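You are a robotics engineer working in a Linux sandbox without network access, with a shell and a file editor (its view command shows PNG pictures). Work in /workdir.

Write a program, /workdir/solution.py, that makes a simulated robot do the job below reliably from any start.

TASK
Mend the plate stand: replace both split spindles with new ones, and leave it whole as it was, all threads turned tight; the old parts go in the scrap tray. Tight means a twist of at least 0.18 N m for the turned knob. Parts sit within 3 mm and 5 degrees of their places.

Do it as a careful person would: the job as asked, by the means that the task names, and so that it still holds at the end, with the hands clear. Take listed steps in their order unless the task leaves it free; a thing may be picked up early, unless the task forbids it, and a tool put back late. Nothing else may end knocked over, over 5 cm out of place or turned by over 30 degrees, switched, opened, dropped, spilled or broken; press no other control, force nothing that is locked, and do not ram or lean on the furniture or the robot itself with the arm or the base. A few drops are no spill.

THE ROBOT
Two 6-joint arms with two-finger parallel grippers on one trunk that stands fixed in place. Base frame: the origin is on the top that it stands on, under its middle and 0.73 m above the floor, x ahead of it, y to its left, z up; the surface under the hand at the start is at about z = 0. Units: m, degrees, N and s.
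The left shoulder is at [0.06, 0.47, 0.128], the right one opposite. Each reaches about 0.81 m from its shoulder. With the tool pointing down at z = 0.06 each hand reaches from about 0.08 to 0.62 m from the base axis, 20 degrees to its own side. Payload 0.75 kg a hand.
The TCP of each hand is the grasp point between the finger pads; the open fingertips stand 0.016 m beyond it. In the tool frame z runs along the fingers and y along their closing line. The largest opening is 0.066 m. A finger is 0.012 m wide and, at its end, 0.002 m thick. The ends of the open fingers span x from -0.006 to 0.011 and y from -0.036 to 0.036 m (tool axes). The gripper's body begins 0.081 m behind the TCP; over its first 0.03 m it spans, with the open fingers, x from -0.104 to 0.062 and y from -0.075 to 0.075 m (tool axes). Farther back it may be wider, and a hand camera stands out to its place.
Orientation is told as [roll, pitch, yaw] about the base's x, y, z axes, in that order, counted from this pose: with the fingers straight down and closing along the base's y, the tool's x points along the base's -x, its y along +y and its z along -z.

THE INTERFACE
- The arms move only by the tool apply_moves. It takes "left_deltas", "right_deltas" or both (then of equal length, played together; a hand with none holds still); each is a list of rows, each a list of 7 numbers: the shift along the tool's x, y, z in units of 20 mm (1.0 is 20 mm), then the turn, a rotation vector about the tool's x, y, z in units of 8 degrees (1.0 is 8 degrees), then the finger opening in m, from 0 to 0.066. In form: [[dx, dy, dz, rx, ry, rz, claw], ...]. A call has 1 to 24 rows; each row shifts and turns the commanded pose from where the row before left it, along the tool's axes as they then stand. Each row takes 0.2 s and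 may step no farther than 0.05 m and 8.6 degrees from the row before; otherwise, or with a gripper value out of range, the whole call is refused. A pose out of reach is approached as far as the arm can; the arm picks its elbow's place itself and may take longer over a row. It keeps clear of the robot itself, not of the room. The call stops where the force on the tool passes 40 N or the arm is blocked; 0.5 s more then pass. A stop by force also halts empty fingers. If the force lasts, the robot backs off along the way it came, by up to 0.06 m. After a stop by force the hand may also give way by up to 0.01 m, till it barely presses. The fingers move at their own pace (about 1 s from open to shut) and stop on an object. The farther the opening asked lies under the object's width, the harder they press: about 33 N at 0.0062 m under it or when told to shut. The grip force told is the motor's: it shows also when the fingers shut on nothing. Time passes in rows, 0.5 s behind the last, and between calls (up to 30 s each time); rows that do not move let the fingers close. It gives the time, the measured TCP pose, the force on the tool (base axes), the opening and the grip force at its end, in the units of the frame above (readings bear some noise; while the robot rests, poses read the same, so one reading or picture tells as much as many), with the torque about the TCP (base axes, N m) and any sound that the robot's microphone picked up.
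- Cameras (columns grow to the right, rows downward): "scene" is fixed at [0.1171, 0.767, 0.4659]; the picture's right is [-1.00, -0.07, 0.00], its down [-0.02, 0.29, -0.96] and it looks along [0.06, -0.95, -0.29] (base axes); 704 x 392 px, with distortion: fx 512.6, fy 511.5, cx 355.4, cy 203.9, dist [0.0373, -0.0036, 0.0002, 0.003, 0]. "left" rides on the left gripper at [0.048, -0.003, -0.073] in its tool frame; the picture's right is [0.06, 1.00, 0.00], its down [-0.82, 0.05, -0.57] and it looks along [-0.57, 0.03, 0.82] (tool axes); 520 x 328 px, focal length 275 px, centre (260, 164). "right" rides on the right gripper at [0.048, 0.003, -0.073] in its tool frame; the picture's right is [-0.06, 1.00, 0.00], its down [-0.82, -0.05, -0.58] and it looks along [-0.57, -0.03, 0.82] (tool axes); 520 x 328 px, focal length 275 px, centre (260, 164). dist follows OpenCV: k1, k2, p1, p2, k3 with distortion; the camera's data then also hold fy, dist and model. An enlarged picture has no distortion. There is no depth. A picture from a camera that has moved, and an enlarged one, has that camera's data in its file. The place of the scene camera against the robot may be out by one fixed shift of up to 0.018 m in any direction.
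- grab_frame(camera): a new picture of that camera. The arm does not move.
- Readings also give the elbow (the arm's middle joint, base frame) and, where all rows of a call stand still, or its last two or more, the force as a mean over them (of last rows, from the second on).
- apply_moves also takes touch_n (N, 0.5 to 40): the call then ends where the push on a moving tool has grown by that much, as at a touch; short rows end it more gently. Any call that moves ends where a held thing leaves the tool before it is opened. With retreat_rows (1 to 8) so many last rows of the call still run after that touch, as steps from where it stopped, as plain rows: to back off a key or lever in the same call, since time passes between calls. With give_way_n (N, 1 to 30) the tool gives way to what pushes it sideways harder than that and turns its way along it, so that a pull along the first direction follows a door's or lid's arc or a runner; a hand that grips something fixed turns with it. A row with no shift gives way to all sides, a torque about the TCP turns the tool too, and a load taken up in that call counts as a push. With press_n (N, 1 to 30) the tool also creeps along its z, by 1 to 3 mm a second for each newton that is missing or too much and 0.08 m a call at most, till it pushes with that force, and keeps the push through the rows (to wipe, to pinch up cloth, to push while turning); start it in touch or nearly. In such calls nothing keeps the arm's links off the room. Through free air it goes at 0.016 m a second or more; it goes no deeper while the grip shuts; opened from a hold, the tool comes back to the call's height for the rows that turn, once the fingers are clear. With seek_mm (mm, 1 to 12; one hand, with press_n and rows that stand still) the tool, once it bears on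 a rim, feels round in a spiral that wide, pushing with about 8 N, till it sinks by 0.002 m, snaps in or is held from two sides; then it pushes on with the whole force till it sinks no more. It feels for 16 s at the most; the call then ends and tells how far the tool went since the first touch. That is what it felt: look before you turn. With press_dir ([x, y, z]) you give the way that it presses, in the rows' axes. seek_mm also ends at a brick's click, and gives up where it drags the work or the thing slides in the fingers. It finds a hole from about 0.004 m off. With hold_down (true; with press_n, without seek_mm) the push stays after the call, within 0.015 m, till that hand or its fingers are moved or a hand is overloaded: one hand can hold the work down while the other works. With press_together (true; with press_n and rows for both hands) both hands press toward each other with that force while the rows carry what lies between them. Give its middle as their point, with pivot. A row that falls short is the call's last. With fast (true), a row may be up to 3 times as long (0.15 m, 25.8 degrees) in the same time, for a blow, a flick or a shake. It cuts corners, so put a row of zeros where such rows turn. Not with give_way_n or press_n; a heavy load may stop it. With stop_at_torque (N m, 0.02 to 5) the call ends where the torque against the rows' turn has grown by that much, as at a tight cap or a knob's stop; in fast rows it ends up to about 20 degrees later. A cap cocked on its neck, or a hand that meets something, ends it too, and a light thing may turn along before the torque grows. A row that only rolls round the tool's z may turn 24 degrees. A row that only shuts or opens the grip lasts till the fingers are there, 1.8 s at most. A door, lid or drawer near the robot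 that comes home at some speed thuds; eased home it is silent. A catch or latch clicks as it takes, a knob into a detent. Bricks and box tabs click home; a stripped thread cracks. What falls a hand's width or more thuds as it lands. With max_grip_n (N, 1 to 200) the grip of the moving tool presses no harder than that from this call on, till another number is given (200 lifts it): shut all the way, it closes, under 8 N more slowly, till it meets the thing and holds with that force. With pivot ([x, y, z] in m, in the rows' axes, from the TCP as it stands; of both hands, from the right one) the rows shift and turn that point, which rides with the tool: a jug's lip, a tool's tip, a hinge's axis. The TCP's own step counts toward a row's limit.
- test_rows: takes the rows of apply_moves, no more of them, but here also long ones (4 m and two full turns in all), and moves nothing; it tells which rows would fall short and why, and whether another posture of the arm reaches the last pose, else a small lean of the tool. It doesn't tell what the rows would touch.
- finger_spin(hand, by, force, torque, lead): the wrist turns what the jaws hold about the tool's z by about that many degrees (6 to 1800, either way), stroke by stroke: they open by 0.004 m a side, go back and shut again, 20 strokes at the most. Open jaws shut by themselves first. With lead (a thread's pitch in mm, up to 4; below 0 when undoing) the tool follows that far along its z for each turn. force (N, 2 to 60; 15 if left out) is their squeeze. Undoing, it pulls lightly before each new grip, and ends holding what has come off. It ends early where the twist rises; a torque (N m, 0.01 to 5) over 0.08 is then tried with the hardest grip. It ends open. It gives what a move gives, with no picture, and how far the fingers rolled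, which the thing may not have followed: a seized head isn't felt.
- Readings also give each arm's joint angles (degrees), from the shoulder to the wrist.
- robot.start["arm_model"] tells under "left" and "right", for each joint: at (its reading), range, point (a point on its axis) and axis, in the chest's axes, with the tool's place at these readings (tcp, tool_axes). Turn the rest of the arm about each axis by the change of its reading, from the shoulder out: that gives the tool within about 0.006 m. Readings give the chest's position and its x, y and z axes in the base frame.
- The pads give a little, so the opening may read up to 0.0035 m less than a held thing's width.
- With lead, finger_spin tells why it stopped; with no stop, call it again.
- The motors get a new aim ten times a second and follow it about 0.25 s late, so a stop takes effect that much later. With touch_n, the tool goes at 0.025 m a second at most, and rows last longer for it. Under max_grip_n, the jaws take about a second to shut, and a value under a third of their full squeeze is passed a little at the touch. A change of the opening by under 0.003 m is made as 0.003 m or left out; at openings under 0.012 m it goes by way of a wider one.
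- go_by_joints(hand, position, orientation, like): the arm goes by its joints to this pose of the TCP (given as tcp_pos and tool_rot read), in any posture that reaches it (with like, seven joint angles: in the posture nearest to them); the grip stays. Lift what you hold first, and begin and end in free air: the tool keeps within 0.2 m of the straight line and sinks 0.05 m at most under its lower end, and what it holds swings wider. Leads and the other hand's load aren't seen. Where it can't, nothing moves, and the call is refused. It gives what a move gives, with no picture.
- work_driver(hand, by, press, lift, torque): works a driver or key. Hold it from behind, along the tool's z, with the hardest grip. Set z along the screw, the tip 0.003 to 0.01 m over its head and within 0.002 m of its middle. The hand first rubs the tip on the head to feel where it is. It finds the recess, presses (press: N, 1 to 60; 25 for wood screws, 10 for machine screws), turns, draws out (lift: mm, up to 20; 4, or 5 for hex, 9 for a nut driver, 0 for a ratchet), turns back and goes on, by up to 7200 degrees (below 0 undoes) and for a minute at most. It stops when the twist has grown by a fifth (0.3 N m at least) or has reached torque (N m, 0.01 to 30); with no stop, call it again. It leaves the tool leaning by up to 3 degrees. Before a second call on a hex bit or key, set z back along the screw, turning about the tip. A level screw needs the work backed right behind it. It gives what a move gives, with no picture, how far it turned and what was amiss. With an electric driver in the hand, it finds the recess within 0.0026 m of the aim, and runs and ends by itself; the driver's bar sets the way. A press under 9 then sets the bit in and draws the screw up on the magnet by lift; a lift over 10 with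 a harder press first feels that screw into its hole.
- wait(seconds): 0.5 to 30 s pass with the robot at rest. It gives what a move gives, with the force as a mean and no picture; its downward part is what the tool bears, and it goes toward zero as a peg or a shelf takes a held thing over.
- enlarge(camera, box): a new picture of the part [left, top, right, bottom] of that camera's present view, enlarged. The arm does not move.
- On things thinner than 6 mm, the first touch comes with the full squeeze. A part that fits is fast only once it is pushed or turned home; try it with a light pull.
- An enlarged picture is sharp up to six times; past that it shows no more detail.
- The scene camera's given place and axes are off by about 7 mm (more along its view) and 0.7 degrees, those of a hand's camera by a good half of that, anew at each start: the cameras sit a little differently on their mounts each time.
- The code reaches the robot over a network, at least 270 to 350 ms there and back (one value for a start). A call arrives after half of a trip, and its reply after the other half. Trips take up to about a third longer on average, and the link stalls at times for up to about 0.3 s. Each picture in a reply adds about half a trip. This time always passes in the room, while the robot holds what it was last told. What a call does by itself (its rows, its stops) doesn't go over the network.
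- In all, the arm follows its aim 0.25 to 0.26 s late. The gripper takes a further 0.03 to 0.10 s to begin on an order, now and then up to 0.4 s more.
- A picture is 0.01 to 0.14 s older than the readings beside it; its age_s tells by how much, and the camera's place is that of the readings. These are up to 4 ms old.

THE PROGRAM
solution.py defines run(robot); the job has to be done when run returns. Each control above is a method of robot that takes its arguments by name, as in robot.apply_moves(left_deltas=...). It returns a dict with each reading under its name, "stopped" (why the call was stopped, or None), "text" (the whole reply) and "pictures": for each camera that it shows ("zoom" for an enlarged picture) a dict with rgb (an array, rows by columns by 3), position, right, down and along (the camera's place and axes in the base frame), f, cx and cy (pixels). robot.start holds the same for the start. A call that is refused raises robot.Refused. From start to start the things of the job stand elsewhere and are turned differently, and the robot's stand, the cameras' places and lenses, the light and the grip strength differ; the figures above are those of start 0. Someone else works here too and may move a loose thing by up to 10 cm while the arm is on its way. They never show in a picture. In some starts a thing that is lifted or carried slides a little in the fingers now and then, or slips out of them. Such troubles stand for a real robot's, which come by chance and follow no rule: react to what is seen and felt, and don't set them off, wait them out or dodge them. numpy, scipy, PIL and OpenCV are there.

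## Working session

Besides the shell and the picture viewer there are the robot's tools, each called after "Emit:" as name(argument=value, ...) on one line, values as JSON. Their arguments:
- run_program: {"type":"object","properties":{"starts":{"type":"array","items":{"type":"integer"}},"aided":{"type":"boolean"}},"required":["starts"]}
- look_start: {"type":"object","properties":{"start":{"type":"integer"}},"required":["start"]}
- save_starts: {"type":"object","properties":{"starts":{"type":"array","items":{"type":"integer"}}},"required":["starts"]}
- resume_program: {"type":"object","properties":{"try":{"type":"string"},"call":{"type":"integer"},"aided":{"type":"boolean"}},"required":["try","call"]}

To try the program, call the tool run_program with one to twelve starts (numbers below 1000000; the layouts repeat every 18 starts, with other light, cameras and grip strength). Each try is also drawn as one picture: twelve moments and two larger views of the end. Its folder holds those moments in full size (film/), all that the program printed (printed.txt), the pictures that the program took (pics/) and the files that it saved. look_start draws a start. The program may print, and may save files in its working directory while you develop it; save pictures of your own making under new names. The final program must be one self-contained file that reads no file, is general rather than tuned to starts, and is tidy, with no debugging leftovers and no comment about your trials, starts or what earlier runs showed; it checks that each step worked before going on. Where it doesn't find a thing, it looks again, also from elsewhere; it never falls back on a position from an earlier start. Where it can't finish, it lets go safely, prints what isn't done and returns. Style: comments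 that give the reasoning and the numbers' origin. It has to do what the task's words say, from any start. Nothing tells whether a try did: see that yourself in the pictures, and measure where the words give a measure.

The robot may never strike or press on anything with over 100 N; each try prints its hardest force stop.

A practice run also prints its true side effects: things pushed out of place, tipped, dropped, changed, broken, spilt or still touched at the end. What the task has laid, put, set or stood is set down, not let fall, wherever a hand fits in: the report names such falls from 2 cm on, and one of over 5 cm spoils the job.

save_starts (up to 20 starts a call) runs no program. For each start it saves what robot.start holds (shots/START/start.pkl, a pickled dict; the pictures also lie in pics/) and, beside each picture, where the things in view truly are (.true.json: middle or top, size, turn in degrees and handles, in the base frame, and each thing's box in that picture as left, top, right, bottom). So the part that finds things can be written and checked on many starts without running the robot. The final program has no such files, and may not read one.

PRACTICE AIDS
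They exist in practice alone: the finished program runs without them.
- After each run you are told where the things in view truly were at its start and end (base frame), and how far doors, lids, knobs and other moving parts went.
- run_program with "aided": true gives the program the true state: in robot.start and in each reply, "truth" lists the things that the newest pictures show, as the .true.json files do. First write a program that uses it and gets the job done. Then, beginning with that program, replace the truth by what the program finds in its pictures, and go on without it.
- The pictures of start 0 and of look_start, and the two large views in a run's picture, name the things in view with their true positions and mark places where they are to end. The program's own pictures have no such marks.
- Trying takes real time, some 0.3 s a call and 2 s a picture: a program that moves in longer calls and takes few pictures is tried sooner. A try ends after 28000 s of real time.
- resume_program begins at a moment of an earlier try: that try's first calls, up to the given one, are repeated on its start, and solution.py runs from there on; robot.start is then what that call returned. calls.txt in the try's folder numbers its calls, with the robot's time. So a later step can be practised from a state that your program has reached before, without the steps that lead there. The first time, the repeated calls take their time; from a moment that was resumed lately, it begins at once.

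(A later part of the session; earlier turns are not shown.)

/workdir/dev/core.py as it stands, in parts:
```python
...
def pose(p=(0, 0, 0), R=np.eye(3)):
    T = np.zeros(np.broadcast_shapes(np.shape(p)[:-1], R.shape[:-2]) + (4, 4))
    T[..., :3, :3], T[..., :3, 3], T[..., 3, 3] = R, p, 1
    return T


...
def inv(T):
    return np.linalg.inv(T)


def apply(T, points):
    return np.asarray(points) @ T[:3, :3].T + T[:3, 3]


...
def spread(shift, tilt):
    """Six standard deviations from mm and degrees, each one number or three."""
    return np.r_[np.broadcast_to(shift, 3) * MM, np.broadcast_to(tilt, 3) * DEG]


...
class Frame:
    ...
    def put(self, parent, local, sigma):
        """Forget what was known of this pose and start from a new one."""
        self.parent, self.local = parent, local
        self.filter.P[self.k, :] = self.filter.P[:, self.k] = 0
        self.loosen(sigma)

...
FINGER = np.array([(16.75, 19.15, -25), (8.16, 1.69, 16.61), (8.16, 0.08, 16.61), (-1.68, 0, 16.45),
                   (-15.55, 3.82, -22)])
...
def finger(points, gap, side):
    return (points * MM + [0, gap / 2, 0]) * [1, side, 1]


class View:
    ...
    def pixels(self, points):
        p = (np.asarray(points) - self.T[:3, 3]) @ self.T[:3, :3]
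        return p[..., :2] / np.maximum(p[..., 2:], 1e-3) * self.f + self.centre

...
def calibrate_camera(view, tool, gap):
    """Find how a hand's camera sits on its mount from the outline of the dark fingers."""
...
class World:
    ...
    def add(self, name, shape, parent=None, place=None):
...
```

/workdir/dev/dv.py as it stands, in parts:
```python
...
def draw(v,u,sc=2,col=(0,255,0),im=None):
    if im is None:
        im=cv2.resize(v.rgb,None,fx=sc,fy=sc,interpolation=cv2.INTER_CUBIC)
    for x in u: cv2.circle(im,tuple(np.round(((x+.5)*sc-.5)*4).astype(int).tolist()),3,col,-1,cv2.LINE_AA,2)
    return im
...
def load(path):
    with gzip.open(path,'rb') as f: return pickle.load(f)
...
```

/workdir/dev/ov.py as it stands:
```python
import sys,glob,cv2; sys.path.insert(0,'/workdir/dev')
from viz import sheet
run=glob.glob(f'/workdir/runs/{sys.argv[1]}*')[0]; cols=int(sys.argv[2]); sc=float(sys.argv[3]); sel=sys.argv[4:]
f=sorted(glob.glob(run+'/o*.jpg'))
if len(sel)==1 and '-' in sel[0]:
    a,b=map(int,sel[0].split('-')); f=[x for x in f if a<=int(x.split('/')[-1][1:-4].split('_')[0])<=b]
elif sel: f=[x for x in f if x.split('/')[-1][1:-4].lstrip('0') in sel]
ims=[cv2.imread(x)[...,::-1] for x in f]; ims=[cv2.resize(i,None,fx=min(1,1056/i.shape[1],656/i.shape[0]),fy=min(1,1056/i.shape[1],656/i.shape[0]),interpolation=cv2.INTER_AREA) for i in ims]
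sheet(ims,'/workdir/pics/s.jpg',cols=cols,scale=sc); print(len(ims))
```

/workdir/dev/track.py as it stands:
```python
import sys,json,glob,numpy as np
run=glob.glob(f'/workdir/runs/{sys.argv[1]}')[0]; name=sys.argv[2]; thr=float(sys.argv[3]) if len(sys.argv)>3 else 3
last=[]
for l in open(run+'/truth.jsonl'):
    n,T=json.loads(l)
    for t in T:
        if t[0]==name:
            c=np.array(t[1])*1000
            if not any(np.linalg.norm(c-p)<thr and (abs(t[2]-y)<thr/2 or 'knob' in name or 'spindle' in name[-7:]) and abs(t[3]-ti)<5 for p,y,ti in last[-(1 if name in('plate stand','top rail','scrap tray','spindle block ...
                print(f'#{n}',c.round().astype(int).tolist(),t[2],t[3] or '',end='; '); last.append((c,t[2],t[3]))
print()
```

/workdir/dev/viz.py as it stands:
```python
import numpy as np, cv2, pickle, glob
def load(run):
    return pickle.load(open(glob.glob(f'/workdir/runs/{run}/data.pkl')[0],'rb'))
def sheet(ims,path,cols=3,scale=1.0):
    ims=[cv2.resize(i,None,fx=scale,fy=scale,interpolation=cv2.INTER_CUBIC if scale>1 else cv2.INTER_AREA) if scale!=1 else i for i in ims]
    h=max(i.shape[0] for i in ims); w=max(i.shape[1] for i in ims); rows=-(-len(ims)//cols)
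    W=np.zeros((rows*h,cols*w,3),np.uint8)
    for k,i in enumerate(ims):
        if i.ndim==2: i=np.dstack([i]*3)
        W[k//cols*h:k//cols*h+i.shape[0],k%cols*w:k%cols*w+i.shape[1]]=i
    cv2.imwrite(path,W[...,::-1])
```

Emit:
run_program(starts=[303,304,305,306,307,308,309,310,311,312,313,314], aided=true)

```text
start 303: the program ran to its end; ended at 1379 s after 782 calls; force stops 0; side effects: none; picture: runs/043_start303/film.png
truly, at the start (base frame, m): plate stand middle [0.242, -0.032, 0.094], turned -121.0 degrees; top rail middle [0.203, -0.009, 0.166], turned -121.0 degrees; spindle middle [0.257, 0.2, 0.082], turned -85.0 degrees; spindle middle [0.215, 0.011, 0.096], turned -121.0 degrees; spindle middle [0.309, 0.205, 0.082], turned 15.0 degrees; spindle middle [0.168, -0.07, 0.096], turned -121.0 degrees; turned knob middle [0.263, 0.092, 0.193], turned -121.0 degrees; turned knob middle [0.144, -0.111, 0.193], turned -121.0 degrees; split spindle middle [0.239, 0.051, 0.096], turned -121.0 degrees; split spindle middle [0.192, -0.03, 0.096], turned -121.0 degrees; scrap tray top [0.26, -0.255, 0.004], turned -90.0 degrees; spindle block middle [0.283, 0.203, 0.011], turned -85.0 degrees; plate stand leaflet middle [0.53, -0.078, 0.133], turned -99.0 degrees; scrap tray middle [0.26, -0.255, 0.015], turned -90.0 degrees
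truly, at the end (base frame, m): plate stand middle [0.255, -0.028, 0.094], turned -112.0 degrees; top rail middle [0.214, -0.012, 0.166], turned -111.0 degrees; spindle middle [0.205, -0.033, 0.096], turned -97.0 degrees; spindle middle [0.222, 0.01, 0.096], turned -112.0 degrees; spindle middle [0.24, 0.054, 0.096], turned 20.0 degrees; spindle middle [0.188, -0.077, 0.096], turned -111.0 degrees; turned knob middle [0.257, 0.098, 0.193], turned -148.0 degrees; turned knob middle [0.17, -0.121, 0.193], turned 8.0 degrees; split spindle middle [0.259, -0.256, 0.01], turned -99.0 degrees; split spindle middle [0.256, -0.255, 0.023], turned 79.0 degrees; scrap tray top [0.26, -0.255, 0.004], turned -90.0 degrees; scrap tray middle [0.26, -0.255, 0.015], turned -90.0 degrees; spindle block middle [0.283, 0.203, 0.011], turned -85.0 degrees
782 calls 1379 s; cpu 175 ['#491 the top rail does not go all the way down']

start 304: the program ran to its end; ended at 1324 s after 653 calls; force stops 0; side effects: none; picture: runs/043_start304/film.png
truly, at the start (base frame, m): plate stand middle [0.203, -0.075, 0.094], turned -93.0 degrees; top rail middle [0.158, -0.072, 0.166], turned -93.0 degrees; spindle middle [0.316, 0.129, 0.082], turned -101.0 degrees; spindle middle [0.159, -0.049, 0.096], turned -93.0 degrees; spindle middle [0.367, 0.119, 0.082], turned -1.0 degrees; spindle middle [0.154, -0.143, 0.096], turned -93.0 degrees; turned knob middle [0.165, 0.046, 0.193], turned -93.0 degrees; turned knob middle [0.151, -0.19, 0.193], turned -93.0 degrees; split spindle middle [0.162, -0.002, 0.096], turned -93.0 degrees; split spindle middle [0.156, -0.096, 0.096], turned -93.0 degrees; scrap tray top [0.388, -0.143, 0.004], turned 28.0 degrees;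 spindle block middle [0.342, 0.124, 0.011], turned -101.0 degrees; scrap tray middle [0.388, -0.143, 0.015], turned 28.0 degrees; plate stand leaflet middle [0.615, -0.174, 0.133], turned -90.0 degrees
truly, at the end (base frame, m): plate stand middle [0.209, -0.06, 0.094], turned -94.0 degrees; top rail middle [0.163, -0.056, 0.166], turned -94.0 degrees; spindle middle [0.163, -0.081, 0.096], turned 11.0 degrees; spindle middle [0.165, -0.034, 0.096], turned -94.0 degrees; spindle middle [0.169, 0.013, 0.096], turned -8.0 degrees; spindle middle [0.159, -0.127, 0.096], turned -94.0 degrees; turned knob middle [0.171, 0.061, 0.193], turned 58.0 degrees; turned knob middle [0.156, -0.175, 0.193], turned -67.0 degrees; split spindle middle [0.386, -0.14, 0.01], turned 37.0 degrees; split spindle middle [0.416, -0.127, 0.011], turned -152.0 degrees; scrap tray top [0.388, -0.143, 0.004], turned 28.0 degrees
653 calls 1324 s; cpu 152

start 305: the program ran to its end; ended at 1905 s after 938 calls; force stops 0; side effects: none; picture: runs/043_start305/film.png
truly, at the start (base frame, m): plate stand middle [0.209, -0.077, 0.094], turned -82.0 degrees; top rail middle [0.165, -0.083, 0.166], turned -82.0 degrees; spindle middle [0.071, 0.157, 0.082], turned -113.0 degrees; spindle middle [0.161, -0.06, 0.096], turned -82.0 degrees; spindle middle [0.119, 0.137, 0.082], turned -13.0 degrees; spindle middle [0.175, -0.153, 0.096], turned -82.0 degrees; turned knob middle [0.148, 0.034, 0.193], turned -82.0 degrees; turned knob middle [0.181, -0.2, 0.193], turned -82.0 degrees; split spindle middle [0.155, -0.013, 0.096], turned -82.0 degrees; split spindle middle [0.168, -0.106, 0.096], turned -82.0 degrees; scrap tray top [0.16, -0.305, 0.004], turned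 -90.0 degrees; plate stand leaflet middle [0.463, -0.072, 0.133], turned -99.0 degrees; scrap tray middle [0.16, -0.305, 0.015], turned -90.0 degrees; spindle block middle [0.095, 0.147, 0.011], turned -113.0 degrees
truly, at the end (base frame, m): plate stand middle [0.222, -0.075, 0.094], turned -89.0 degrees; top rail middle [0.177, -0.077, 0.166], turned -89.0 degrees; spindle middle [0.176, -0.006, 0.096], turned -25.0 degrees; spindle middle [0.176, -0.053, 0.096], turned -89.0 degrees; spindle middle [0.178, -0.1, 0.096], turned 62.0 degrees; spindle middle [0.178, -0.147, 0.096], turned -89.0 degrees; turned knob middle [0.174, 0.042, 0.193], turned -147.0 degrees; turned knob middle [0.179, -0.194, 0.193], turned 34.0 degrees; split spindle middle [0.16, -0.297, 0.01], turned 78.0 degrees; split spindle middle [0.162, -0.337, 0.011], turned -91.0 degrees; scrap tray top [0.16, -0.305, 0.004], turned -90.0 degrees; scrap tray middle [0.16, -0.305, 0.015], turned -90.0 degrees
938 calls 1905 s; cpu 246 ['#220 the top rail slipped out of the left hand', '#283 an old spindle is not in the scrap tray', '#362 an old spindle is not in the scrap tray', '#816 the knob is not where it was']

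start 306: the program ran to its end; ended at 1388 s after 675 calls; force stops 0; side effects: none; picture: runs/043_start306/film.png
truly, at the start (base frame, m): plate stand middle [0.367, -0.047, 0.094], turned -90.0 degrees; top rail middle [0.322, -0.047, 0.166], turned -90.0 degrees; spindle middle [0.107, 0.15, 0.082], turned -118.0 degrees; spindle middle [0.322, -0.024, 0.096], turned -90.0 degrees; spindle middle [0.153, 0.126, 0.082], turned -18.0 degrees; spindle middle [0.322, -0.118, 0.096], turned -90.0 degrees; turned knob middle [0.322, 0.071, 0.193], turned -90.0 degrees; turned knob middle [0.322, -0.165, 0.193], turned -90.0 degrees; split spindle middle [0.322, 0.023, 0.096], turned -90.0 degrees; split spindle middle [0.322, -0.071, 0.096], turned -90.0 degrees; scrap tray top [0.26, -0.255, 0.004], turned -90.0 degrees; spindle block middle [0.13, 0.138, 0.011], turned -118.0 degrees; scrap tray middle [0.26, -0.255, 0.015], turned -90.0 degrees; plate stand leaflet middle [0.577, 0.017, 0.133], turned -93.0 degrees
truly, at the end (base frame, m): plate stand middle [0.369, -0.029, 0.094], turned -93.0 degrees; top rail middle [0.325, -0.027, 0.166], turned -93.0 degrees; spindle middle [0.327, 0.044, 0.096], turned 13.0 degrees; spindle middle [0.325, -0.003, 0.096], turned -138.0 degrees; spindle middle [0.324, -0.05, 0.096], turned -137.0 degrees; spindle middle [0.321, -0.097, 0.096], turned -109.0 degrees; turned knob middle [0.33, 0.091, 0.193], turned -114.0 degrees; turned knob middle [0.319, -0.144, 0.193], turned -53.0 degrees; split spindle middle [0.253, -0.246, 0.011], turned -98.0 degrees; split spindle middle [0.258, -0.277, 0.011], turned 91.0 degrees; scrap tray top [0.26, -0.255, 0.004], turned -90.0 degrees; scrap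 tray middle [0.26, -0.255, 0.015], turned -90.0 degrees
675 calls 1388 s; cpu 158 ['#622 the knob is not where it was']

start 307: the program ran to its end; ended at 1393 s after 713 calls; force stops 0; side effects: none; picture: runs/043_start307/film.png
truly, at the start (base frame, m): plate stand middle [0.205, -0.039, 0.094], turned -61.0 degrees; top rail middle [0.165, -0.06, 0.166], turned -61.0 degrees; spindle middle [0.231, 0.182, 0.082], turned -87.0 degrees; spindle middle [0.154, -0.04, 0.096], turned -61.0 degrees; spindle middle [0.283, 0.185, 0.082], turned 13.0 degrees; spindle middle [0.2, -0.122, 0.096], turned -61.0 degrees; turned knob middle [0.108, 0.043, 0.193], turned -61.0 degrees; turned knob middle [0.223, -0.164, 0.193], turned -61.0 degrees; split spindle middle [0.131, 0.001, 0.096], turned -61.0 degrees; split spindle middle [0.177, -0.081, 0.096], turned -61.0 degrees; scrap tray top [0.16, -0.255, 0.004], turned -90.0 degrees; spindle block middle [0.257, 0.184, 0.011], turned -87.0 degrees; plate stand leaflet middle [0.501, -0.003, 0.133], turned -98.0 degrees; scrap tray middle [0.16, -0.255, 0.015], turned -90.0 degrees
truly, at the end (base frame, m): plate stand middle [0.203, -0.046, 0.094], turned -65.0 degrees; top rail middle [0.161, -0.066, 0.166], turned -65.0 degrees; spindle middle [0.132, -0.002, 0.096], turned -37.0 degrees; spindle middle [0.152, -0.044, 0.096], turned -65.0 degrees; spindle middle [0.172, -0.086, 0.096], turned -170.0 degrees; spindle middle [0.192, -0.129, 0.096], turned -65.0 degrees; turned knob middle [0.112, 0.041, 0.193], turned 167.0 degrees; turned knob middle [0.212, -0.172, 0.193], turned -89.0 degrees; split spindle middle [0.155, -0.252, 0.01], turned 78.0 degrees; split spindle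 middle [0.159, -0.285, 0.011], turned -87.0 degrees; scrap tray top [0.16, -0.255, 0.004], turned -90.0 degrees; scrap tray middle [0.16, -0.255, 0.015], turned -90.0 degrees; spindle block middle [0.257, 0.184, 0.011], turned -86.0 degrees
713 calls 1393 s; cpu 158

start 308: the program ran to its end; ended at 1323 s after 660 calls; force stops 0; side effects: none; picture: runs/043_start308/film.png
truly, at the start (base frame, m): plate stand middle [0.256, -0.042, 0.094], turned -100.0 degrees; top rail middle [0.212, -0.034, 0.166], turned -100.0 degrees; spindle middle [0.001, 0.142, 0.082], turned -81.0 degrees; spindle middle [0.216, -0.011, 0.096], turned -100.0 degrees; spindle middle [0.052, 0.149, 0.082], turned 19.0 degrees; spindle middle [0.2, -0.104, 0.096], turned -100.0 degrees; turned knob middle [0.232, 0.082, 0.193], turned -100.0 degrees; turned knob middle [0.192, -0.151, 0.193], turned -100.0 degrees; split spindle middle [0.224, 0.035, 0.096], turned -100.0 degrees; split spindle middle [0.208, -0.057, 0.096], turned -100.0 degrees; scrap tray top [0.16, -0.255, 0.004], turned -90.0 degrees; plate stand leaflet middle [0.485, -0.08, 0.133], turned -88.0 degrees; scrap tray middle [0.16, -0.255, 0.015], turned -90.0 degrees; spindle block middle [0.027, 0.145, 0.011], turned -81.0 degrees
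truly, at the end (base frame, m): plate stand middle [0.253, -0.043, 0.094], turned -99.0 degrees; top rail middle [0.21, -0.037, 0.166], turned -99.0 degrees; spindle middle [0.22, 0.033, 0.096], turned -100.0 degrees; spindle middle [0.213, -0.013, 0.096], turned -99.0 degrees; spindle middle [0.206, -0.06, 0.096], turned 94.0 degrees; spindle middle [0.198, -0.106, 0.096], turned -99.0 degrees; turned knob middle [0.227, 0.08, 0.193], turned 176.0 degrees; turned knob middle [0.191, -0.153, 0.193], turned -15.0 degrees; split spindle middle [0.158, -0.258, 0.011], turned 90.0 degrees; scrap tray top [0.16, -0.255, 0.004], turned -90.0 degrees; scrap tray middle [0.16, -0.255, 0.015], turned -90.0 degrees
660 calls 1323 s; cpu 197

start 309: the program ran to its end; ended at 1419 s after 695 calls; force stops 0; side effects: none; picture: runs/043_start309/film.png
truly, at the start (base frame, m): plate stand middle [0.179, -0.099, 0.094], turned -86.0 degrees; top rail middle [0.134, -0.102, 0.166], turned -86.0 degrees; spindle middle [0.229, 0.129, 0.082], turned -77.0 degrees; spindle middle [0.133, -0.079, 0.096], turned -86.0 degrees; spindle middle [0.279, 0.14, 0.082], turned 23.0 degrees; spindle middle [0.139, -0.173, 0.096], turned -86.0 degrees; turned knob middle [0.126, 0.015, 0.193], turned -86.0 degrees; turned knob middle [0.143, -0.22, 0.193], turned -86.0 degrees; split spindle middle [0.129, -0.032, 0.096], turned -86.0 degrees; split spindle middle [0.136, -0.126, 0.096], turned -86.0 degrees; plate stand leaflet middle [0.478, -0.163, 0.133], turned -75.0 degrees; scrap tray middle [0.21, -0.305, 0.015], turned -90.0 degrees
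truly, at the end (base frame, m): plate stand middle [0.18, -0.093, 0.094], turned -85.0 degrees; top rail middle [0.135, -0.097, 0.166], turned -85.0 degrees; spindle middle [0.129, -0.026, 0.096], turned 13.0 degrees; spindle middle [0.133, -0.074, 0.096], turned -85.0 degrees; spindle middle [0.138, -0.12, 0.096], turned 119.0 degrees; spindle middle [0.142, -0.167, 0.096], turned -85.0 degrees; turned knob middle [0.125, 0.021, 0.193], turned -150.0 degrees; turned knob middle [0.146, -0.214, 0.193], turned -2.0 degrees; split spindle middle [0.209, -0.305, 0.01], turned 101.0 degrees; split spindle middle [0.212, -0.292, 0.02], turned -94.0 degrees; scrap tray middle [0.21, -0.305, 0.015], turned -90.0 degrees; plate stand leaflet middle [0.478, -0.163, 0.133], turned -75.0 degrees; spindle block middle [0.254, 0.134, 0.011], turned -77.0 degrees
695 calls 1419 s; cpu 188

start 310: the program ran to its end; ended at 1371 s after 689 calls; force stops 0; side effects: none; picture: runs/043_start310/film.png
truly, at the start (base frame, m): plate stand middle [0.358, -0.033, 0.094], turned -80.0 degrees; top rail middle [0.313, -0.041, 0.166], turned -80.0 degrees; spindle middle [0.142, 0.185, 0.082], turned -112.0 degrees; spindle middle [0.309, -0.018, 0.096], turned -80.0 degrees; spindle middle [0.191, 0.165, 0.082], turned -12.0 degrees; spindle middle [0.326, -0.11, 0.096], turned -80.0 degrees; turned knob middle [0.293, 0.076, 0.193], turned -80.0 degrees; turned knob middle [0.334, -0.157, 0.193], turned -80.0 degrees; split spindle middle [0.301, 0.029, 0.096], turned -80.0 degrees; split spindle middle [0.317, -0.064, 0.096], turned -80.0 degrees; scrap tray top [0.26, -0.255, 0.004], turned -90.0 degrees; spindle block middle [0.167, 0.175, 0.011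], turned -112.0 degrees; scrap tray middle [0.26, -0.255, 0.015], turned -90.0 degrees; plate stand leaflet middle [0.599, 0.035, 0.133], turned -82.0 degrees
truly, at the end (base frame, m): plate stand middle [0.354, -0.028, 0.094], turned -82.0 degrees; top rail middle [0.31, -0.033, 0.166], turned -82.0 degrees; spindle middle [0.3, 0.036, 0.096], turned -75.0 degrees; spindle middle [0.307, -0.011, 0.096], turned -82.0 degrees; spindle middle [0.313, -0.057, 0.096], turned 174.0 degrees; spindle middle [0.32, -0.104, 0.096], turned -82.0 degrees; turned knob middle [0.293, 0.083, 0.193], turned 100.0 degrees; turned knob middle [0.326, -0.151, 0.193], turned -39.0 degrees; split spindle middle [0.256, -0.251, 0.011], turned -99.0 degrees; split spindle middle [0.261, -0.274, 0.011], turned -102.0 degrees; scrap tray top [0.26, -0.255, 0.004], turned -90.0 degrees; scrap tray middle [0.26, -0.255, 0.015], turned -90.0 degrees; spindle block middle [0.166, 0.175, 0.011], turned -113.0 degrees
689 calls 1371 s; cpu 184

start 311: the program ran to its end; ended at 1714 s after 601 calls; force stops 0; side effects: none; picture: runs/043_start311/film.png
truly, at the start (base frame, m): plate stand middle [0.266, 0.159, 0.094], turned 113.0 degrees; top rail middle [0.308, 0.177, 0.166], turned 113.0 degrees; spindle middle [0.151, -0.084, 0.082], turned 66.0 degrees; spindle middle [0.317, 0.155, 0.096], turned 113.0 degrees; spindle middle [0.103, -0.063, 0.082], turned 166.0 degrees; spindle middle [0.28, 0.241, 0.096], turned 113.0 degrees; turned knob middle [0.355, 0.068, 0.193], turned 113.0 degrees; turned knob middle [0.261, 0.285, 0.193], turned 113.0 degrees; split spindle middle [0.336, 0.112, 0.096], turned 113.0 degrees; split spindle middle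 [0.298, 0.198, 0.096], turned 113.0 degrees; scrap tray top [0.053, 0.198, 0.004], turned 4.0 degrees; scrap tray middle [0.053, 0.198, 0.015], turned 4.0 degrees
truly, at the end (base frame, m): plate stand middle [0.268, 0.16, 0.094], turned 113.0 degrees; top rail middle [0.376, -0.134, 0.01], turned 154.0 degrees; spindle middle [0.151, -0.084, 0.082], turned 66.0 degrees; spindle middle [0.318, 0.156, 0.096], turned 113.0 degrees; spindle middle [0.103, -0.063, 0.082], turned 166.0 degrees; spindle middle [0.281, 0.242, 0.096], turned 113.0 degrees; turned knob middle [0.365, 0.365, 0.017], turned 170.0 degrees; turned knob middle [0.3, 0.383, 0.017], turned -110.0 degrees; split spindle middle [0.086, 0.202, 0.01], turned -176.0 degrees; split spindle middle [0.029, 0.203, 0.011], turned -5.0 degrees; scrap tray top [0.053, 0.198, 0.004], turned 4.0 degrees
FAILED 6 scrap Trouble('an old spindle is not in the scrap tray')
601 calls 1714 s; cpu 387 ['#236 an old spindle is not in the scrap tray', '#308 an old spindle is not in the scrap tray', '#378 an old spindle is not in the scrap tray', '#448 an old spindle is not in the scrap tray', '#522 an old spindle is not in the scrap tray', '#600 an old spindle is not in the scrap tray']

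start 312: the program ran to its end; ended at 1139 s after 336 calls; force stops 0; side effects: none; picture: runs/043_start312/film.png
truly, at the start (base frame, m): plate stand middle [0.293, -0.034, 0.094], turned -78.0 degrees; top rail middle [0.249, -0.043, 0.166], turned -78.0 degrees; spindle middle [0.166, 0.201, 0.082], turned -111.0 degrees; spindle middle [0.244, -0.02, 0.096], turned -78.0 degrees; spindle middle [0.215, 0.183, 0.082], turned -11.0 degrees; spindle middle [0.263, -0.112, 0.096], turned -78.0 degrees; turned knob middle [0.225, 0.073, 0.193], turned -78.0 degrees; turned knob middle [0.273, -0.158, 0.193], turned -78.0 degrees; split spindle middle [0.235, 0.026, 0.096], turned -78.0 degrees; split spindle middle [0.254, -0.066, 0.096], turned -78.0 degrees; scrap tray top [0.26, -0.255, 0.004], turned -90.0 degrees; spindle block middle [0.191, 0.192, 0.011], turned -111.0 degrees; scrap tray middle [0.26, -0.255, 0.015], turned -90.0 degrees; plate stand leaflet middle [0.592, 0.015, 0.133], turned -91.0 degrees
truly, at the end (base frame, m): plate stand middle [0.065, 0.11, 0.094], turned 128.0 degrees; top rail middle [0.1, 0.138, 0.166], turned 128.0 degrees; spindle middle [-0.033, 0.056, 0.082], turned 29.0 degrees; spindle middle [-0.06, 0.11, 0.082], turned 147.0 degrees; turned knob middle [0.173, 0.045, 0.195], turned -178.0 degrees; turned knob middle [0.027, 0.23, 0.193], turned 128.0 degrees; scrap tray top [0.26, -0.255, 0.004], turned -90.0 degrees; scrap tray middle [0.26, -0.255, 0.015], turned -90.0 degrees
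FAILED 1 unscrew Trouble('the knob is not where it was')
336 calls 1138 s; cpu 416 ['#43 the knob is not where it was', '#79 the knob is not where it was', '#103 the knob is not where it was', '#179 the knob is not where it was', '#254 the knob is not where it was', '#333 the knob is not where it was']

start 313: the program ran to its end; ended at 1743 s after 629 calls; force stops 0; side effects: none; picture: runs/043_start313/film.png
truly, at the start (base frame, m): plate stand middle [0.311, -0.025, 0.094], turned -89.0 degrees; top rail middle [0.266, -0.026, 0.166], turned -89.0 degrees; spindle middle [0.11, 0.06, 0.082], turned -79.0 degrees; spindle middle [0.265, -0.002, 0.096], turned -89.0 degrees; spindle middle [0.161, 0.07, 0.082], turned 21.0 degrees; spindle middle [0.267, -0.096, 0.096], turned -89.0 degrees; turned knob middle [0.264, 0.092, 0.193], turned -89.0 degrees; turned knob middle [0.267, -0.144, 0.193], turned -89.0 degrees; split spindle middle [0.265, 0.045, 0.096], turned -89.0 degrees; split spindle middle [0.266, -0.049, 0.096], turned -89.0 degrees; scrap tray top [0.26, -0.255, 0.004], turned -90.0 degrees; scrap tray middle [0.26, -0.255, 0.015], turned -90.0 degrees; spindle block middle [0.136, 0.065, 0.011], turned -79.0 degrees; plate stand leaflet middle [0.515, 0.064, 0.133], turned -86.0 degrees
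truly, at the end (base frame, m): plate stand middle [0.31, -0.027, 0.094], turned -90.0 degrees; top rail middle [0.304, -0.337, 0.01], turned -174.0 degrees; spindle middle [0.11, 0.06, 0.082], turned -79.0 degrees; spindle middle [0.265, -0.004, 0.096], turned -90.0 degrees; spindle middle [0.161, 0.07, 0.082], turned 21.0 degrees; spindle middle [0.265, -0.098, 0.096], turned -90.0 degrees; turned knob middle [0.256, 0.211, 0.017], turned 118.0 degrees; turned knob middle [0.366, -0.379, 0.017], turned -177.0 degrees; split spindle middle [0.266, -0.247, 0.01], turned 79.0 degrees; split spindle middle [0.258, -0.288, 0.011], turned 90.0 degrees; scrap tray middle [0.26, -0.255, 0.015], turned -90.0 degrees
FAILED 6 scrap Trouble('an old spindle is not in the scrap tray')
629 calls 1742 s; cpu 350 ['#252 an old spindle is not in the scrap tray', '#332 an old spindle is not in the scrap tray', '#409 an old spindle is not in the scrap tray', '#480 an old spindle is not in the scrap tray', '#554 an old spindle is not in the scrap tray', '#628 an old spindle is not in the scrap tray']

start 314: the program ran to its end; ended at 1357 s after 633 calls; force stops 0; side effects: none; picture: runs/043_start314/film.png
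truly, at the start (base frame, m): plate stand middle [0.338, -0.038, 0.094], turned -81.0 degrees; top rail middle [0.293, -0.045, 0.166], turned -81.0 degrees; spindle middle [0.122, 0.076, 0.082], turned -118.0 degrees; spindle middle [0.29, -0.022, 0.096], turned -81.0 degrees; spindle middle [0.168, 0.052, 0.082], turned -18.0 degrees; spindle middle [0.304, -0.114, 0.096], turned -81.0 degrees; turned knob middle [0.275, 0.072, 0.193], turned -81.0 degrees; turned knob middle [0.311, -0.161, 0.193], turned -81.0 degrees; split spindle middle [0.282, 0.025, 0.096], turned -81.0 degrees; split spindle middle [0.297, -0.068, 0.096], turned -81.0 degrees; scrap tray top [0.26, -0.255, 0.004], turned -90.0 degrees; spindle block middle [0.145, 0.064, 0.011], turned -118.0 degrees; scrap tray middle [0.26, -0.255, 0.015], turned -90.0 degrees; plate stand leaflet middle [0.563, -0.13, 0.133], turned -89.0 degrees
truly, at the end (base frame, m): plate stand middle [0.335, -0.035, 0.094], turned -83.0 degrees; top rail middle [0.291, -0.04, 0.166], turned -82.0 degrees; spindle middle [0.293, -0.063, 0.096], turned -68.0 degrees; spindle middle [0.288, -0.017, 0.096], turned -82.0 degrees; spindle middle [0.281, 0.03, 0.096], turned 27.0 degrees; spindle middle [0.3, -0.11, 0.096], turned -82.0 degrees; turned knob middle [0.275, 0.076, 0.193], turned 154.0 degrees; turned knob middle [0.306, -0.158, 0.193], turned 55.0 degrees; split spindle middle [0.262, -0.25, 0.011], turned 83.0 degrees; split spindle middle [0.262, -0.264, 0.011], turned 83.0 degrees; scrap tray top [0.26, -0.255, 0.004], turned -90.0 degrees; scrap tray middle [0.26, -0.255, 0.015], turned -90.0 degrees
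633 calls 1357 s; cpu 189
```

```bash
cd /workdir; for d in runs/043*; do echo $d $(grep -E '^#[0-9]+ scrap' $d/log.txt | cut -d' ' -f3,4 | tr '\n' ';'); done; sed -n '/DID 0/,$p' runs/043_start312/log.txt | grep -v '^  ' | cut -c1-150 | head -40; python3 dev/track.py 043_start312 'plate stand' 3
```

```text
runs/043_start303 1.0 0.995;1.0 2.19;
runs/043_start304 1.0 0.887;1.0 1.638;
runs/043_start305 1.0 0.887;0.998 1.478;1.0 1.484;0.953 1.652;
runs/043_start306 1.0 0.896;1.0 2.127;
runs/043_start307 1.0 0.95;1.0 1.719;
runs/043_start308 1.0 1.014;1.0 1.855;
runs/043_start309 0.995 0.864;1.0 1.783;
runs/043_start310 1.0 1.557;1.0 2.326;
runs/043_start311 1.0 0.507;1.0 1.466;1.0 1.457;1.0 1.457;1.0 1.448;1.0 1.421;1.0 1.457;
runs/043_start312
runs/043_start313 1.0 1.131;1.0 1.376;0.997 1.389;1.0 1.43;1.0 1.339;1.0 1.339;1.0 1.403;
runs/043_start314 1.0 0.959;1.0 2.136;
#22 DID 0 check_found 100  stand 6/-1 | p tray 7/-0 |  block 8/-0 | eaflet 4/-0
#22 STEP unscrew the first knob
#43 reconsider plate stand False [0.05 0.11 0.09 0.03 0.02 0.  ] 0.005
#43 TROUBLE unscrew the knob is not where it was
Traceback (most recent call last):
core.Trouble: the knob is not where it was
#51 reconsider plate stand True [0.39 0.39 0.39 0.39 0.23 0.02] 0.038
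#51 reconsider scrap tray False [0.35 0.24 0.13 0.18 0.17 0.05] 0.018
#52 reconsider plate stand True [0.48 0.47 0.48 0.48 0.47 0.01] 0.04
#52 reconsider scrap tray False [0.65 0.62 0.33] 0.019
#71 regrip 1.862 [9.75 4.42 2.09] 0.11
#79 reconsider plate stand False [0.39 0.19 0.02 0.1  0.03 0.01] 0.039
#79 TROUBLE unscrew the knob is not where it was
Traceback (most recent call last):
core.Trouble: the knob is not where it was
#86 reconsider plate stand True [0.42 0.42 0.41 0.22 0.04 0.03] 0.051
#103 reconsider plate stand False [0.15 0.18 0.14 0.02 0.02 0.02] 0.001
#103 reconsider spindle block False [ 0.1   0.09  0.    0.06  0.03 -0.  ] 0.173
#103 TROUBLE unscrew the knob is not where it was
Traceback (most recent call last):
core.Trouble: the knob is not where it was
#111 reconsider plate stand True [0.13 0.12 0.06 0.02 0.02 0.  ] 0.212
#111 reconsider spindle block True [0.07 0.04 0.01 0.03 0.01 0.01] 0.152
#112 reconsider plate stand True [0.25 0.19 0.14 0.05 0.04 0.04] 0.223
#112 reconsider spindle block True [ 0.26  0.25  0.23  0.01 -0.   -0.  ] 0.123
#117 reconsider plate stand True [0.36 0.31 0.28 0.04 0.04 0.04] 0.258
#117 reconsider spindle block True [0.13 0.11 0.06 0.01 0.   0.  ] 0.101
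#122 reconsider plate stand True [0.06 0.04 0.04 0.03 0.01 0.  ] 0.205
#122 reconsider spindle block True [0.07 0.06 0.05 0.02 0.02 0.01] 0.172
#127 reconsider plate stand True [0.05 0.03 0.03 0.04 0.02 0.01] 0.021
#127 reconsider spindle block True [0.08 0.06 0.04 0.01 0.01 0.01] 0.216
#133 reconsider plate stand True [0.03 0.02 0.04 0.01 0.02 0.  ] 0.02
#133 reconsider spindle block True [0.08 0.06 0.03 0.02 0.02 0.02] 0.13
#134 reconsider plate stand True [0.32 0.25 0.25 0.04 0.04 0.04] 0.253
#134 reconsider spindle block True [ 0.26  0.25  0.01 -0.   -0.   -0.01] 0.149
#140 reconsider plate stand True [0.27 0.26 0.04 0.04 0.03 0.01] 0.237
#140 reconsider spindle block True [0.18 0.18 0.13 0.01 0.01 0.  ] 0.114
#145 reconsider plate stand True [0.22 0.05 0.05 0.05 0.06 0.06] 0.236
#145 reconsider spindle block True [0.15 0.11 0.1  0.02 0.01 0.01] 0.166
#150 reconsider plate stand True [0.08 0.09 0.06 0.04 0.04 0.01] 0.026
#1 [293, -34, 94] -78.0 ; #40 [303, -24, 94] -70.0 ; #42 [293, -28, 102] -70.0 6; #44 [293, -23, 94] -65.0 ; #76 [281, -35, 94] -57.0 ; #78 [278, -29, 99] -56.0 2; #79 [279, -27, 98] -54.0 2; #80 [286, -11, 94] -47.0 ; #100 [55, 104, 102] 129.0 7; #101 [59, 106, 98] 128.0 3; #102 [65, 110, 94] 128.0 ; 
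```

View /workdir/runs/043_start312/film.png

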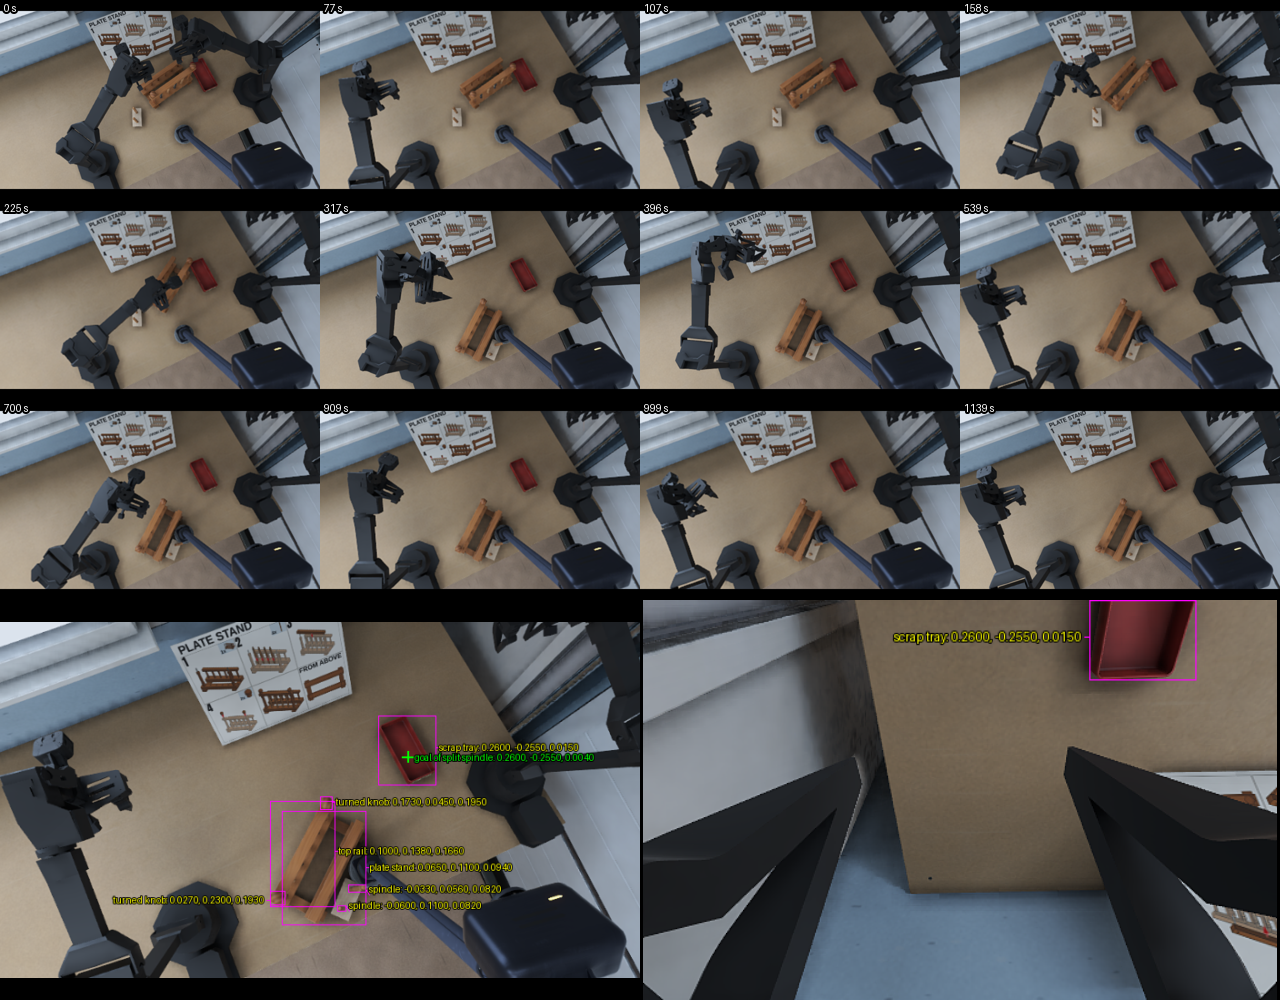

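```bash
cd /workdir; sed -n '/DID 0/,/#111/p' runs/043_start312/log.txt | grep -v '^    \|^  File' | cut -c1-200 | head -30; sed -n 28,46p runs/043_start312/calls.txt | tr '\n' ';'; python3 dev/track.py 043_start312 'turned knob' 2 | cut -c1-900; ls runs/043_start312 | head -30 | tr '\n' ' '; python3 dev/ov.py 043_start312 4 0.5 20-103
```

```text
#22 DID 0 check_found 100  stand 6/-1 | p tray 7/-0 |  block 8/-0 | eaflet 4/-0
#22 STEP unscrew the first knob
#43 reconsider plate stand False [0.05 0.11 0.09 0.03 0.02 0.  ] 0.005
#43 TROUBLE unscrew the knob is not where it was
Traceback (most recent call last):
core.Trouble: the knob is not where it was
#51 reconsider plate stand True [0.39 0.39 0.39 0.39 0.23 0.02] 0.038
#51 reconsider scrap tray False [0.35 0.24 0.13 0.18 0.17 0.05] 0.018
#52 reconsider plate stand True [0.48 0.47 0.48 0.48 0.47 0.01] 0.04
#52 reconsider scrap tray False [0.65 0.62 0.33] 0.019
#71 regrip 1.862 [9.75 4.42 2.09] 0.11
   #76 224.9 left  [0.2042, 0.0695, 0.1903] F [-0.3, -0.9, 0.3] [-0.16, 0.03, 0.11] gap 0.0 25.4 ['stopped in row 6 (left hand): the held thing left the tool; the commanded pose is now the measured on
#79 reconsider plate stand False [0.39 0.19 0.02 0.1  0.03 0.01] 0.039
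#79 TROUBLE unscrew the knob is not where it was
Traceback (most recent call last):
core.Trouble: the knob is not where it was
#86 reconsider plate stand True [0.42 0.42 0.41 0.22 0.04 0.03] 0.051
   #100 277.8 left  [0.1877, 0.0534, 0.1942] F [1.1, -0.6, 0.0] [-0.19, 0.03, 0.05] gap 0.0 24.0 ['stopped in row 12 (left hand): the held thing left the tool; the commanded pose is now the measured o
#103 reconsider plate stand False [0.15 0.18 0.14 0.02 0.02 0.02] 0.001
#103 reconsider spindle block False [ 0.1   0.09  0.    0.06  0.03 -0.  ] 0.173
#103 TROUBLE unscrew the knob is not where it was
Traceback (most recent call last):
core.Trouble: the knob is not where it was
#111 reconsider plate stand True [0.13 0.12 0.06 0.02 0.02 0.  ] 0.212
28 120.9 s apply_moves;29 122.0 s apply_moves;30 122.3 s grab_frame;31 124.2 s apply_moves;32 125.3 s apply_moves;33 125.7 s grab_frame;34 128.1 s apply_moves;35 129.1 s apply_moves;36 130.1 s apply_moves;37 131.2 s apply_moves;38 132.2 s apply_moves;39 133.9 s apply_moves;40 137.1 s apply_moves;41 138.6 s apply_moves;42 141.8 s apply_moves;43 142.2 s grab_frame;44 147.7 s apply_moves;45 149.9 s apply_moves;46 151.3 s apply_moves;#1 [225, 73, 193] -78.0 ; #1 [273, -158, 193] -78.0 ; #40 [220, 71, 194] -169.0 ; #40 [302, -150, 193] -70.0 ; #42 [200, 64, 196] -169.0 6; #42 [282, -158, 195] -70.0 6; #44 [203, 66, 194] -164.0 ; #74 [201, 64, 195] 108.0 ; #74 [300, -150, 194] -65.0 ; #75 [199, 64, 195] 112.0 ; #75 [301, -148, 193] -64.0 ; #76 [179, 40, 195] 81.0 ; #76 [306, -158, 193] -57.0 ; #77 [177, 39, 195] 106.0 ; #78 [172, 45, 195] 110.0 2; #78 [306, -149, 202] -55.0 2; #79 [310, -146, 201] -54.0 2; #80 [332, -129, 193] -47.0 ; #100 [154, 31, 208] -121.0 7; #100 [7, 216, 206] 129.0 7; #101 [162, 36, 202] -98.0 3; #101 [17, 223, 200] 128.0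 3; #102 [173, 45, 195] -178.0 ; #102 [27, 230, 193] 128.0 ; 
calls.txt fail.gz film film.png log.txt o0000.jpg o0005.jpg o0006.jpg o0011.jpg o0016.jpg o0022.jpg o0030.jpg o0033.jpg o0043.jpg o0051.jpg o0052.jpg o0058.jpg o0061.jpg o0071.jpg o0079.jpg o0086.jpg o0087.jpg o0092.jpg o0095.jpg o0103.jpg o0111.jpg o0112.jpg o0117.jpg o0122.jpg o0127.jpg 15
```

View /workdir/pics/s.jpg

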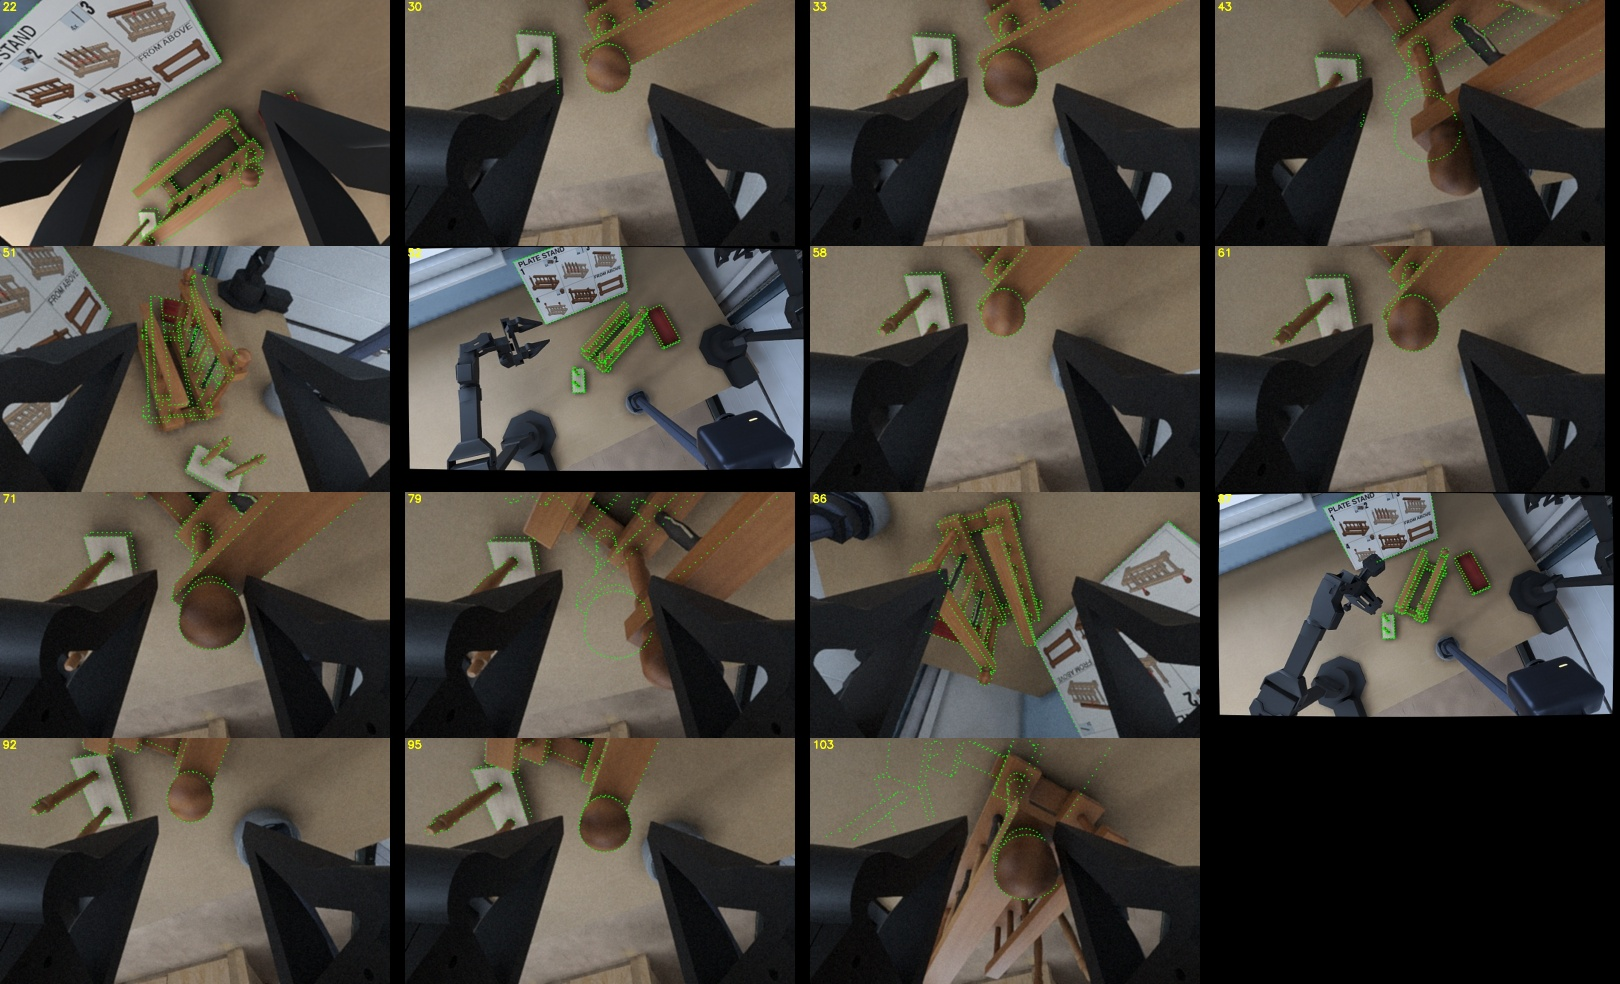

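```bash
cd /workdir/dev; export OPENBLAS_NUM_THREADS=1; cat > t41.py <<'EOF'
from dv import *
import sys
builtins.LOG=lambda *a:None
ims=[]
for d in sorted(glob.glob('/workdir/runs/04[23]*')):
    out=[]
    done=set()
    for f in sorted(glob.glob(d+'/v*.gz'))[6:60]:
        w,n,m=load(f); v=m['view']; a=[x for x in w.arms if x.camera is v.camera]
        if not a or a[0].name in done or not .04<a[0].gap<.05: continue
        a=a[0]; done.add(a.name)
        P=np.vstack([apply(a.T,finger(FINGER[i]+np.outer(np.linspace(0,1,12),FINGER[i+1]-FINGER[i]),a.gap,s)) for s in(-1,1) for i in range(4)])
        if '312' in d or '311' in d: ims.append(draw(v,v.pixels(P),sc=2))
        L=a.camera.local.copy(); a.camera.put(a.tool,L,spread((3,3,5),.3)); q=calibrate_camera(v,a.tool,a.gap)
        mount=inv(pose())@L
        out.append(f'{a.name[0]} #{n} at {L[:3,3]*1000} d {(a.camera.local[:3,3]-L[:3,3])*1000} q{q:.2f}')
        if len(done)==2: break
    print(d[-3:],' | '.join(out))
sheet(ims,'/workdir/pics/s.jpg',cols=2,scale=.75)
EOF
python3 t41.py
```

```text
301 l #28 at [ 47.17  -3.69 -74.72] d [-0.01  0.15 -0.13] q0.86 | r #100 at [ 44.03   3.86 -65.88] d [-0.03  0.16 -0.13] q0.74
302 r #45 at [ 52.88   5.37 -77.68] d [-0.16  0.19  0.17] q0.84 | l #52 at [ 49.6   -4.61 -72.88] d [-0.26  0.05  0.59] q0.82
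303 r #36 at [ 50.71   4.06 -78.47] d [-0.09  0.26  0.11] q0.83 | l #43 at [ 47.05  -1.01 -71.1 ] d [ 0.02  0.02 -0.08] q0.86
304 r #41 at [ 42.41   0.72 -69.13] d [-0.02  0.09 -0.14] q0.64 | l #48 at [ 43.44  -2.83 -71.34] d [-0.  -0.2 -0.1] q0.79
305 r #40 at [ 45.43   2.57 -71.12] d [ 0.04  0.17 -0.06] q0.79 | l #47 at [ 46.32  -5.04 -75.29] d [ 0.06  0.01 -0.46] q0.79
306 l #31 at [ 44.28  -2.24 -67.77] d [-0.03 -0.02 -0.12] q0.84 | r #112 at [ 58.41   6.26 -76.66] d [-0.09  0.16 -0.06] q0.79
307 r #38 at [ 40.49   6.18 -67.76] d [-0.02  0.1  -0.11] q0.80 | l #57 at [ 46.82  -3.57 -71.58] d [ 0.06 -0.18 -0.3 ] q0.60
308 l #36 at [ 46.41  -0.6  -71.62] d [-0.18  0.08  0.18] q0.86 | r #113 at [ 49.74   2.56 -71.19] d [ 0.02 -0.02 -0.04] q0.80
309 r #43 at [ 46.08   4.06 -67.19] d [-0.07  0.49 -0.11] q0.75 | l #50 at [ 45.63  -0.57 -69.13] d [-0.22  0.05  0.22] q0.81
310 l #28 at [ 44.52  -3.89 -67.58] d [-0.12 -0.    0.42] q0.82 | r #103 at [ 40.07   6.43 -70.61] d [-0.09  0.02  0.3 ] q0.71
311 l #30 at [ 50.83  -0.77 -82.53] d [ 0.09 -0.12 -0.16] q0.84
312 l #30 at [ 47.36  -1.84 -72.22] d [ 3.02 -3.13 -9.56] q0.83
313 l #30 at [ 44.99  -5.68 -69.64] d [-0.02  0.05 -0.01] q0.78 | r #107 at [ 49.44   5.68 -79.44] d [-0.14  0.34 -0.31] q0.71
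314 l #32 at [ 43.95  -5.16 -69.34] d [-0.04 -0.02  0.23] q0.81 | r #110 at [ 47.49   8.67 -72.5 ] d [-0.12  0.15 -0.02] q0.72
```

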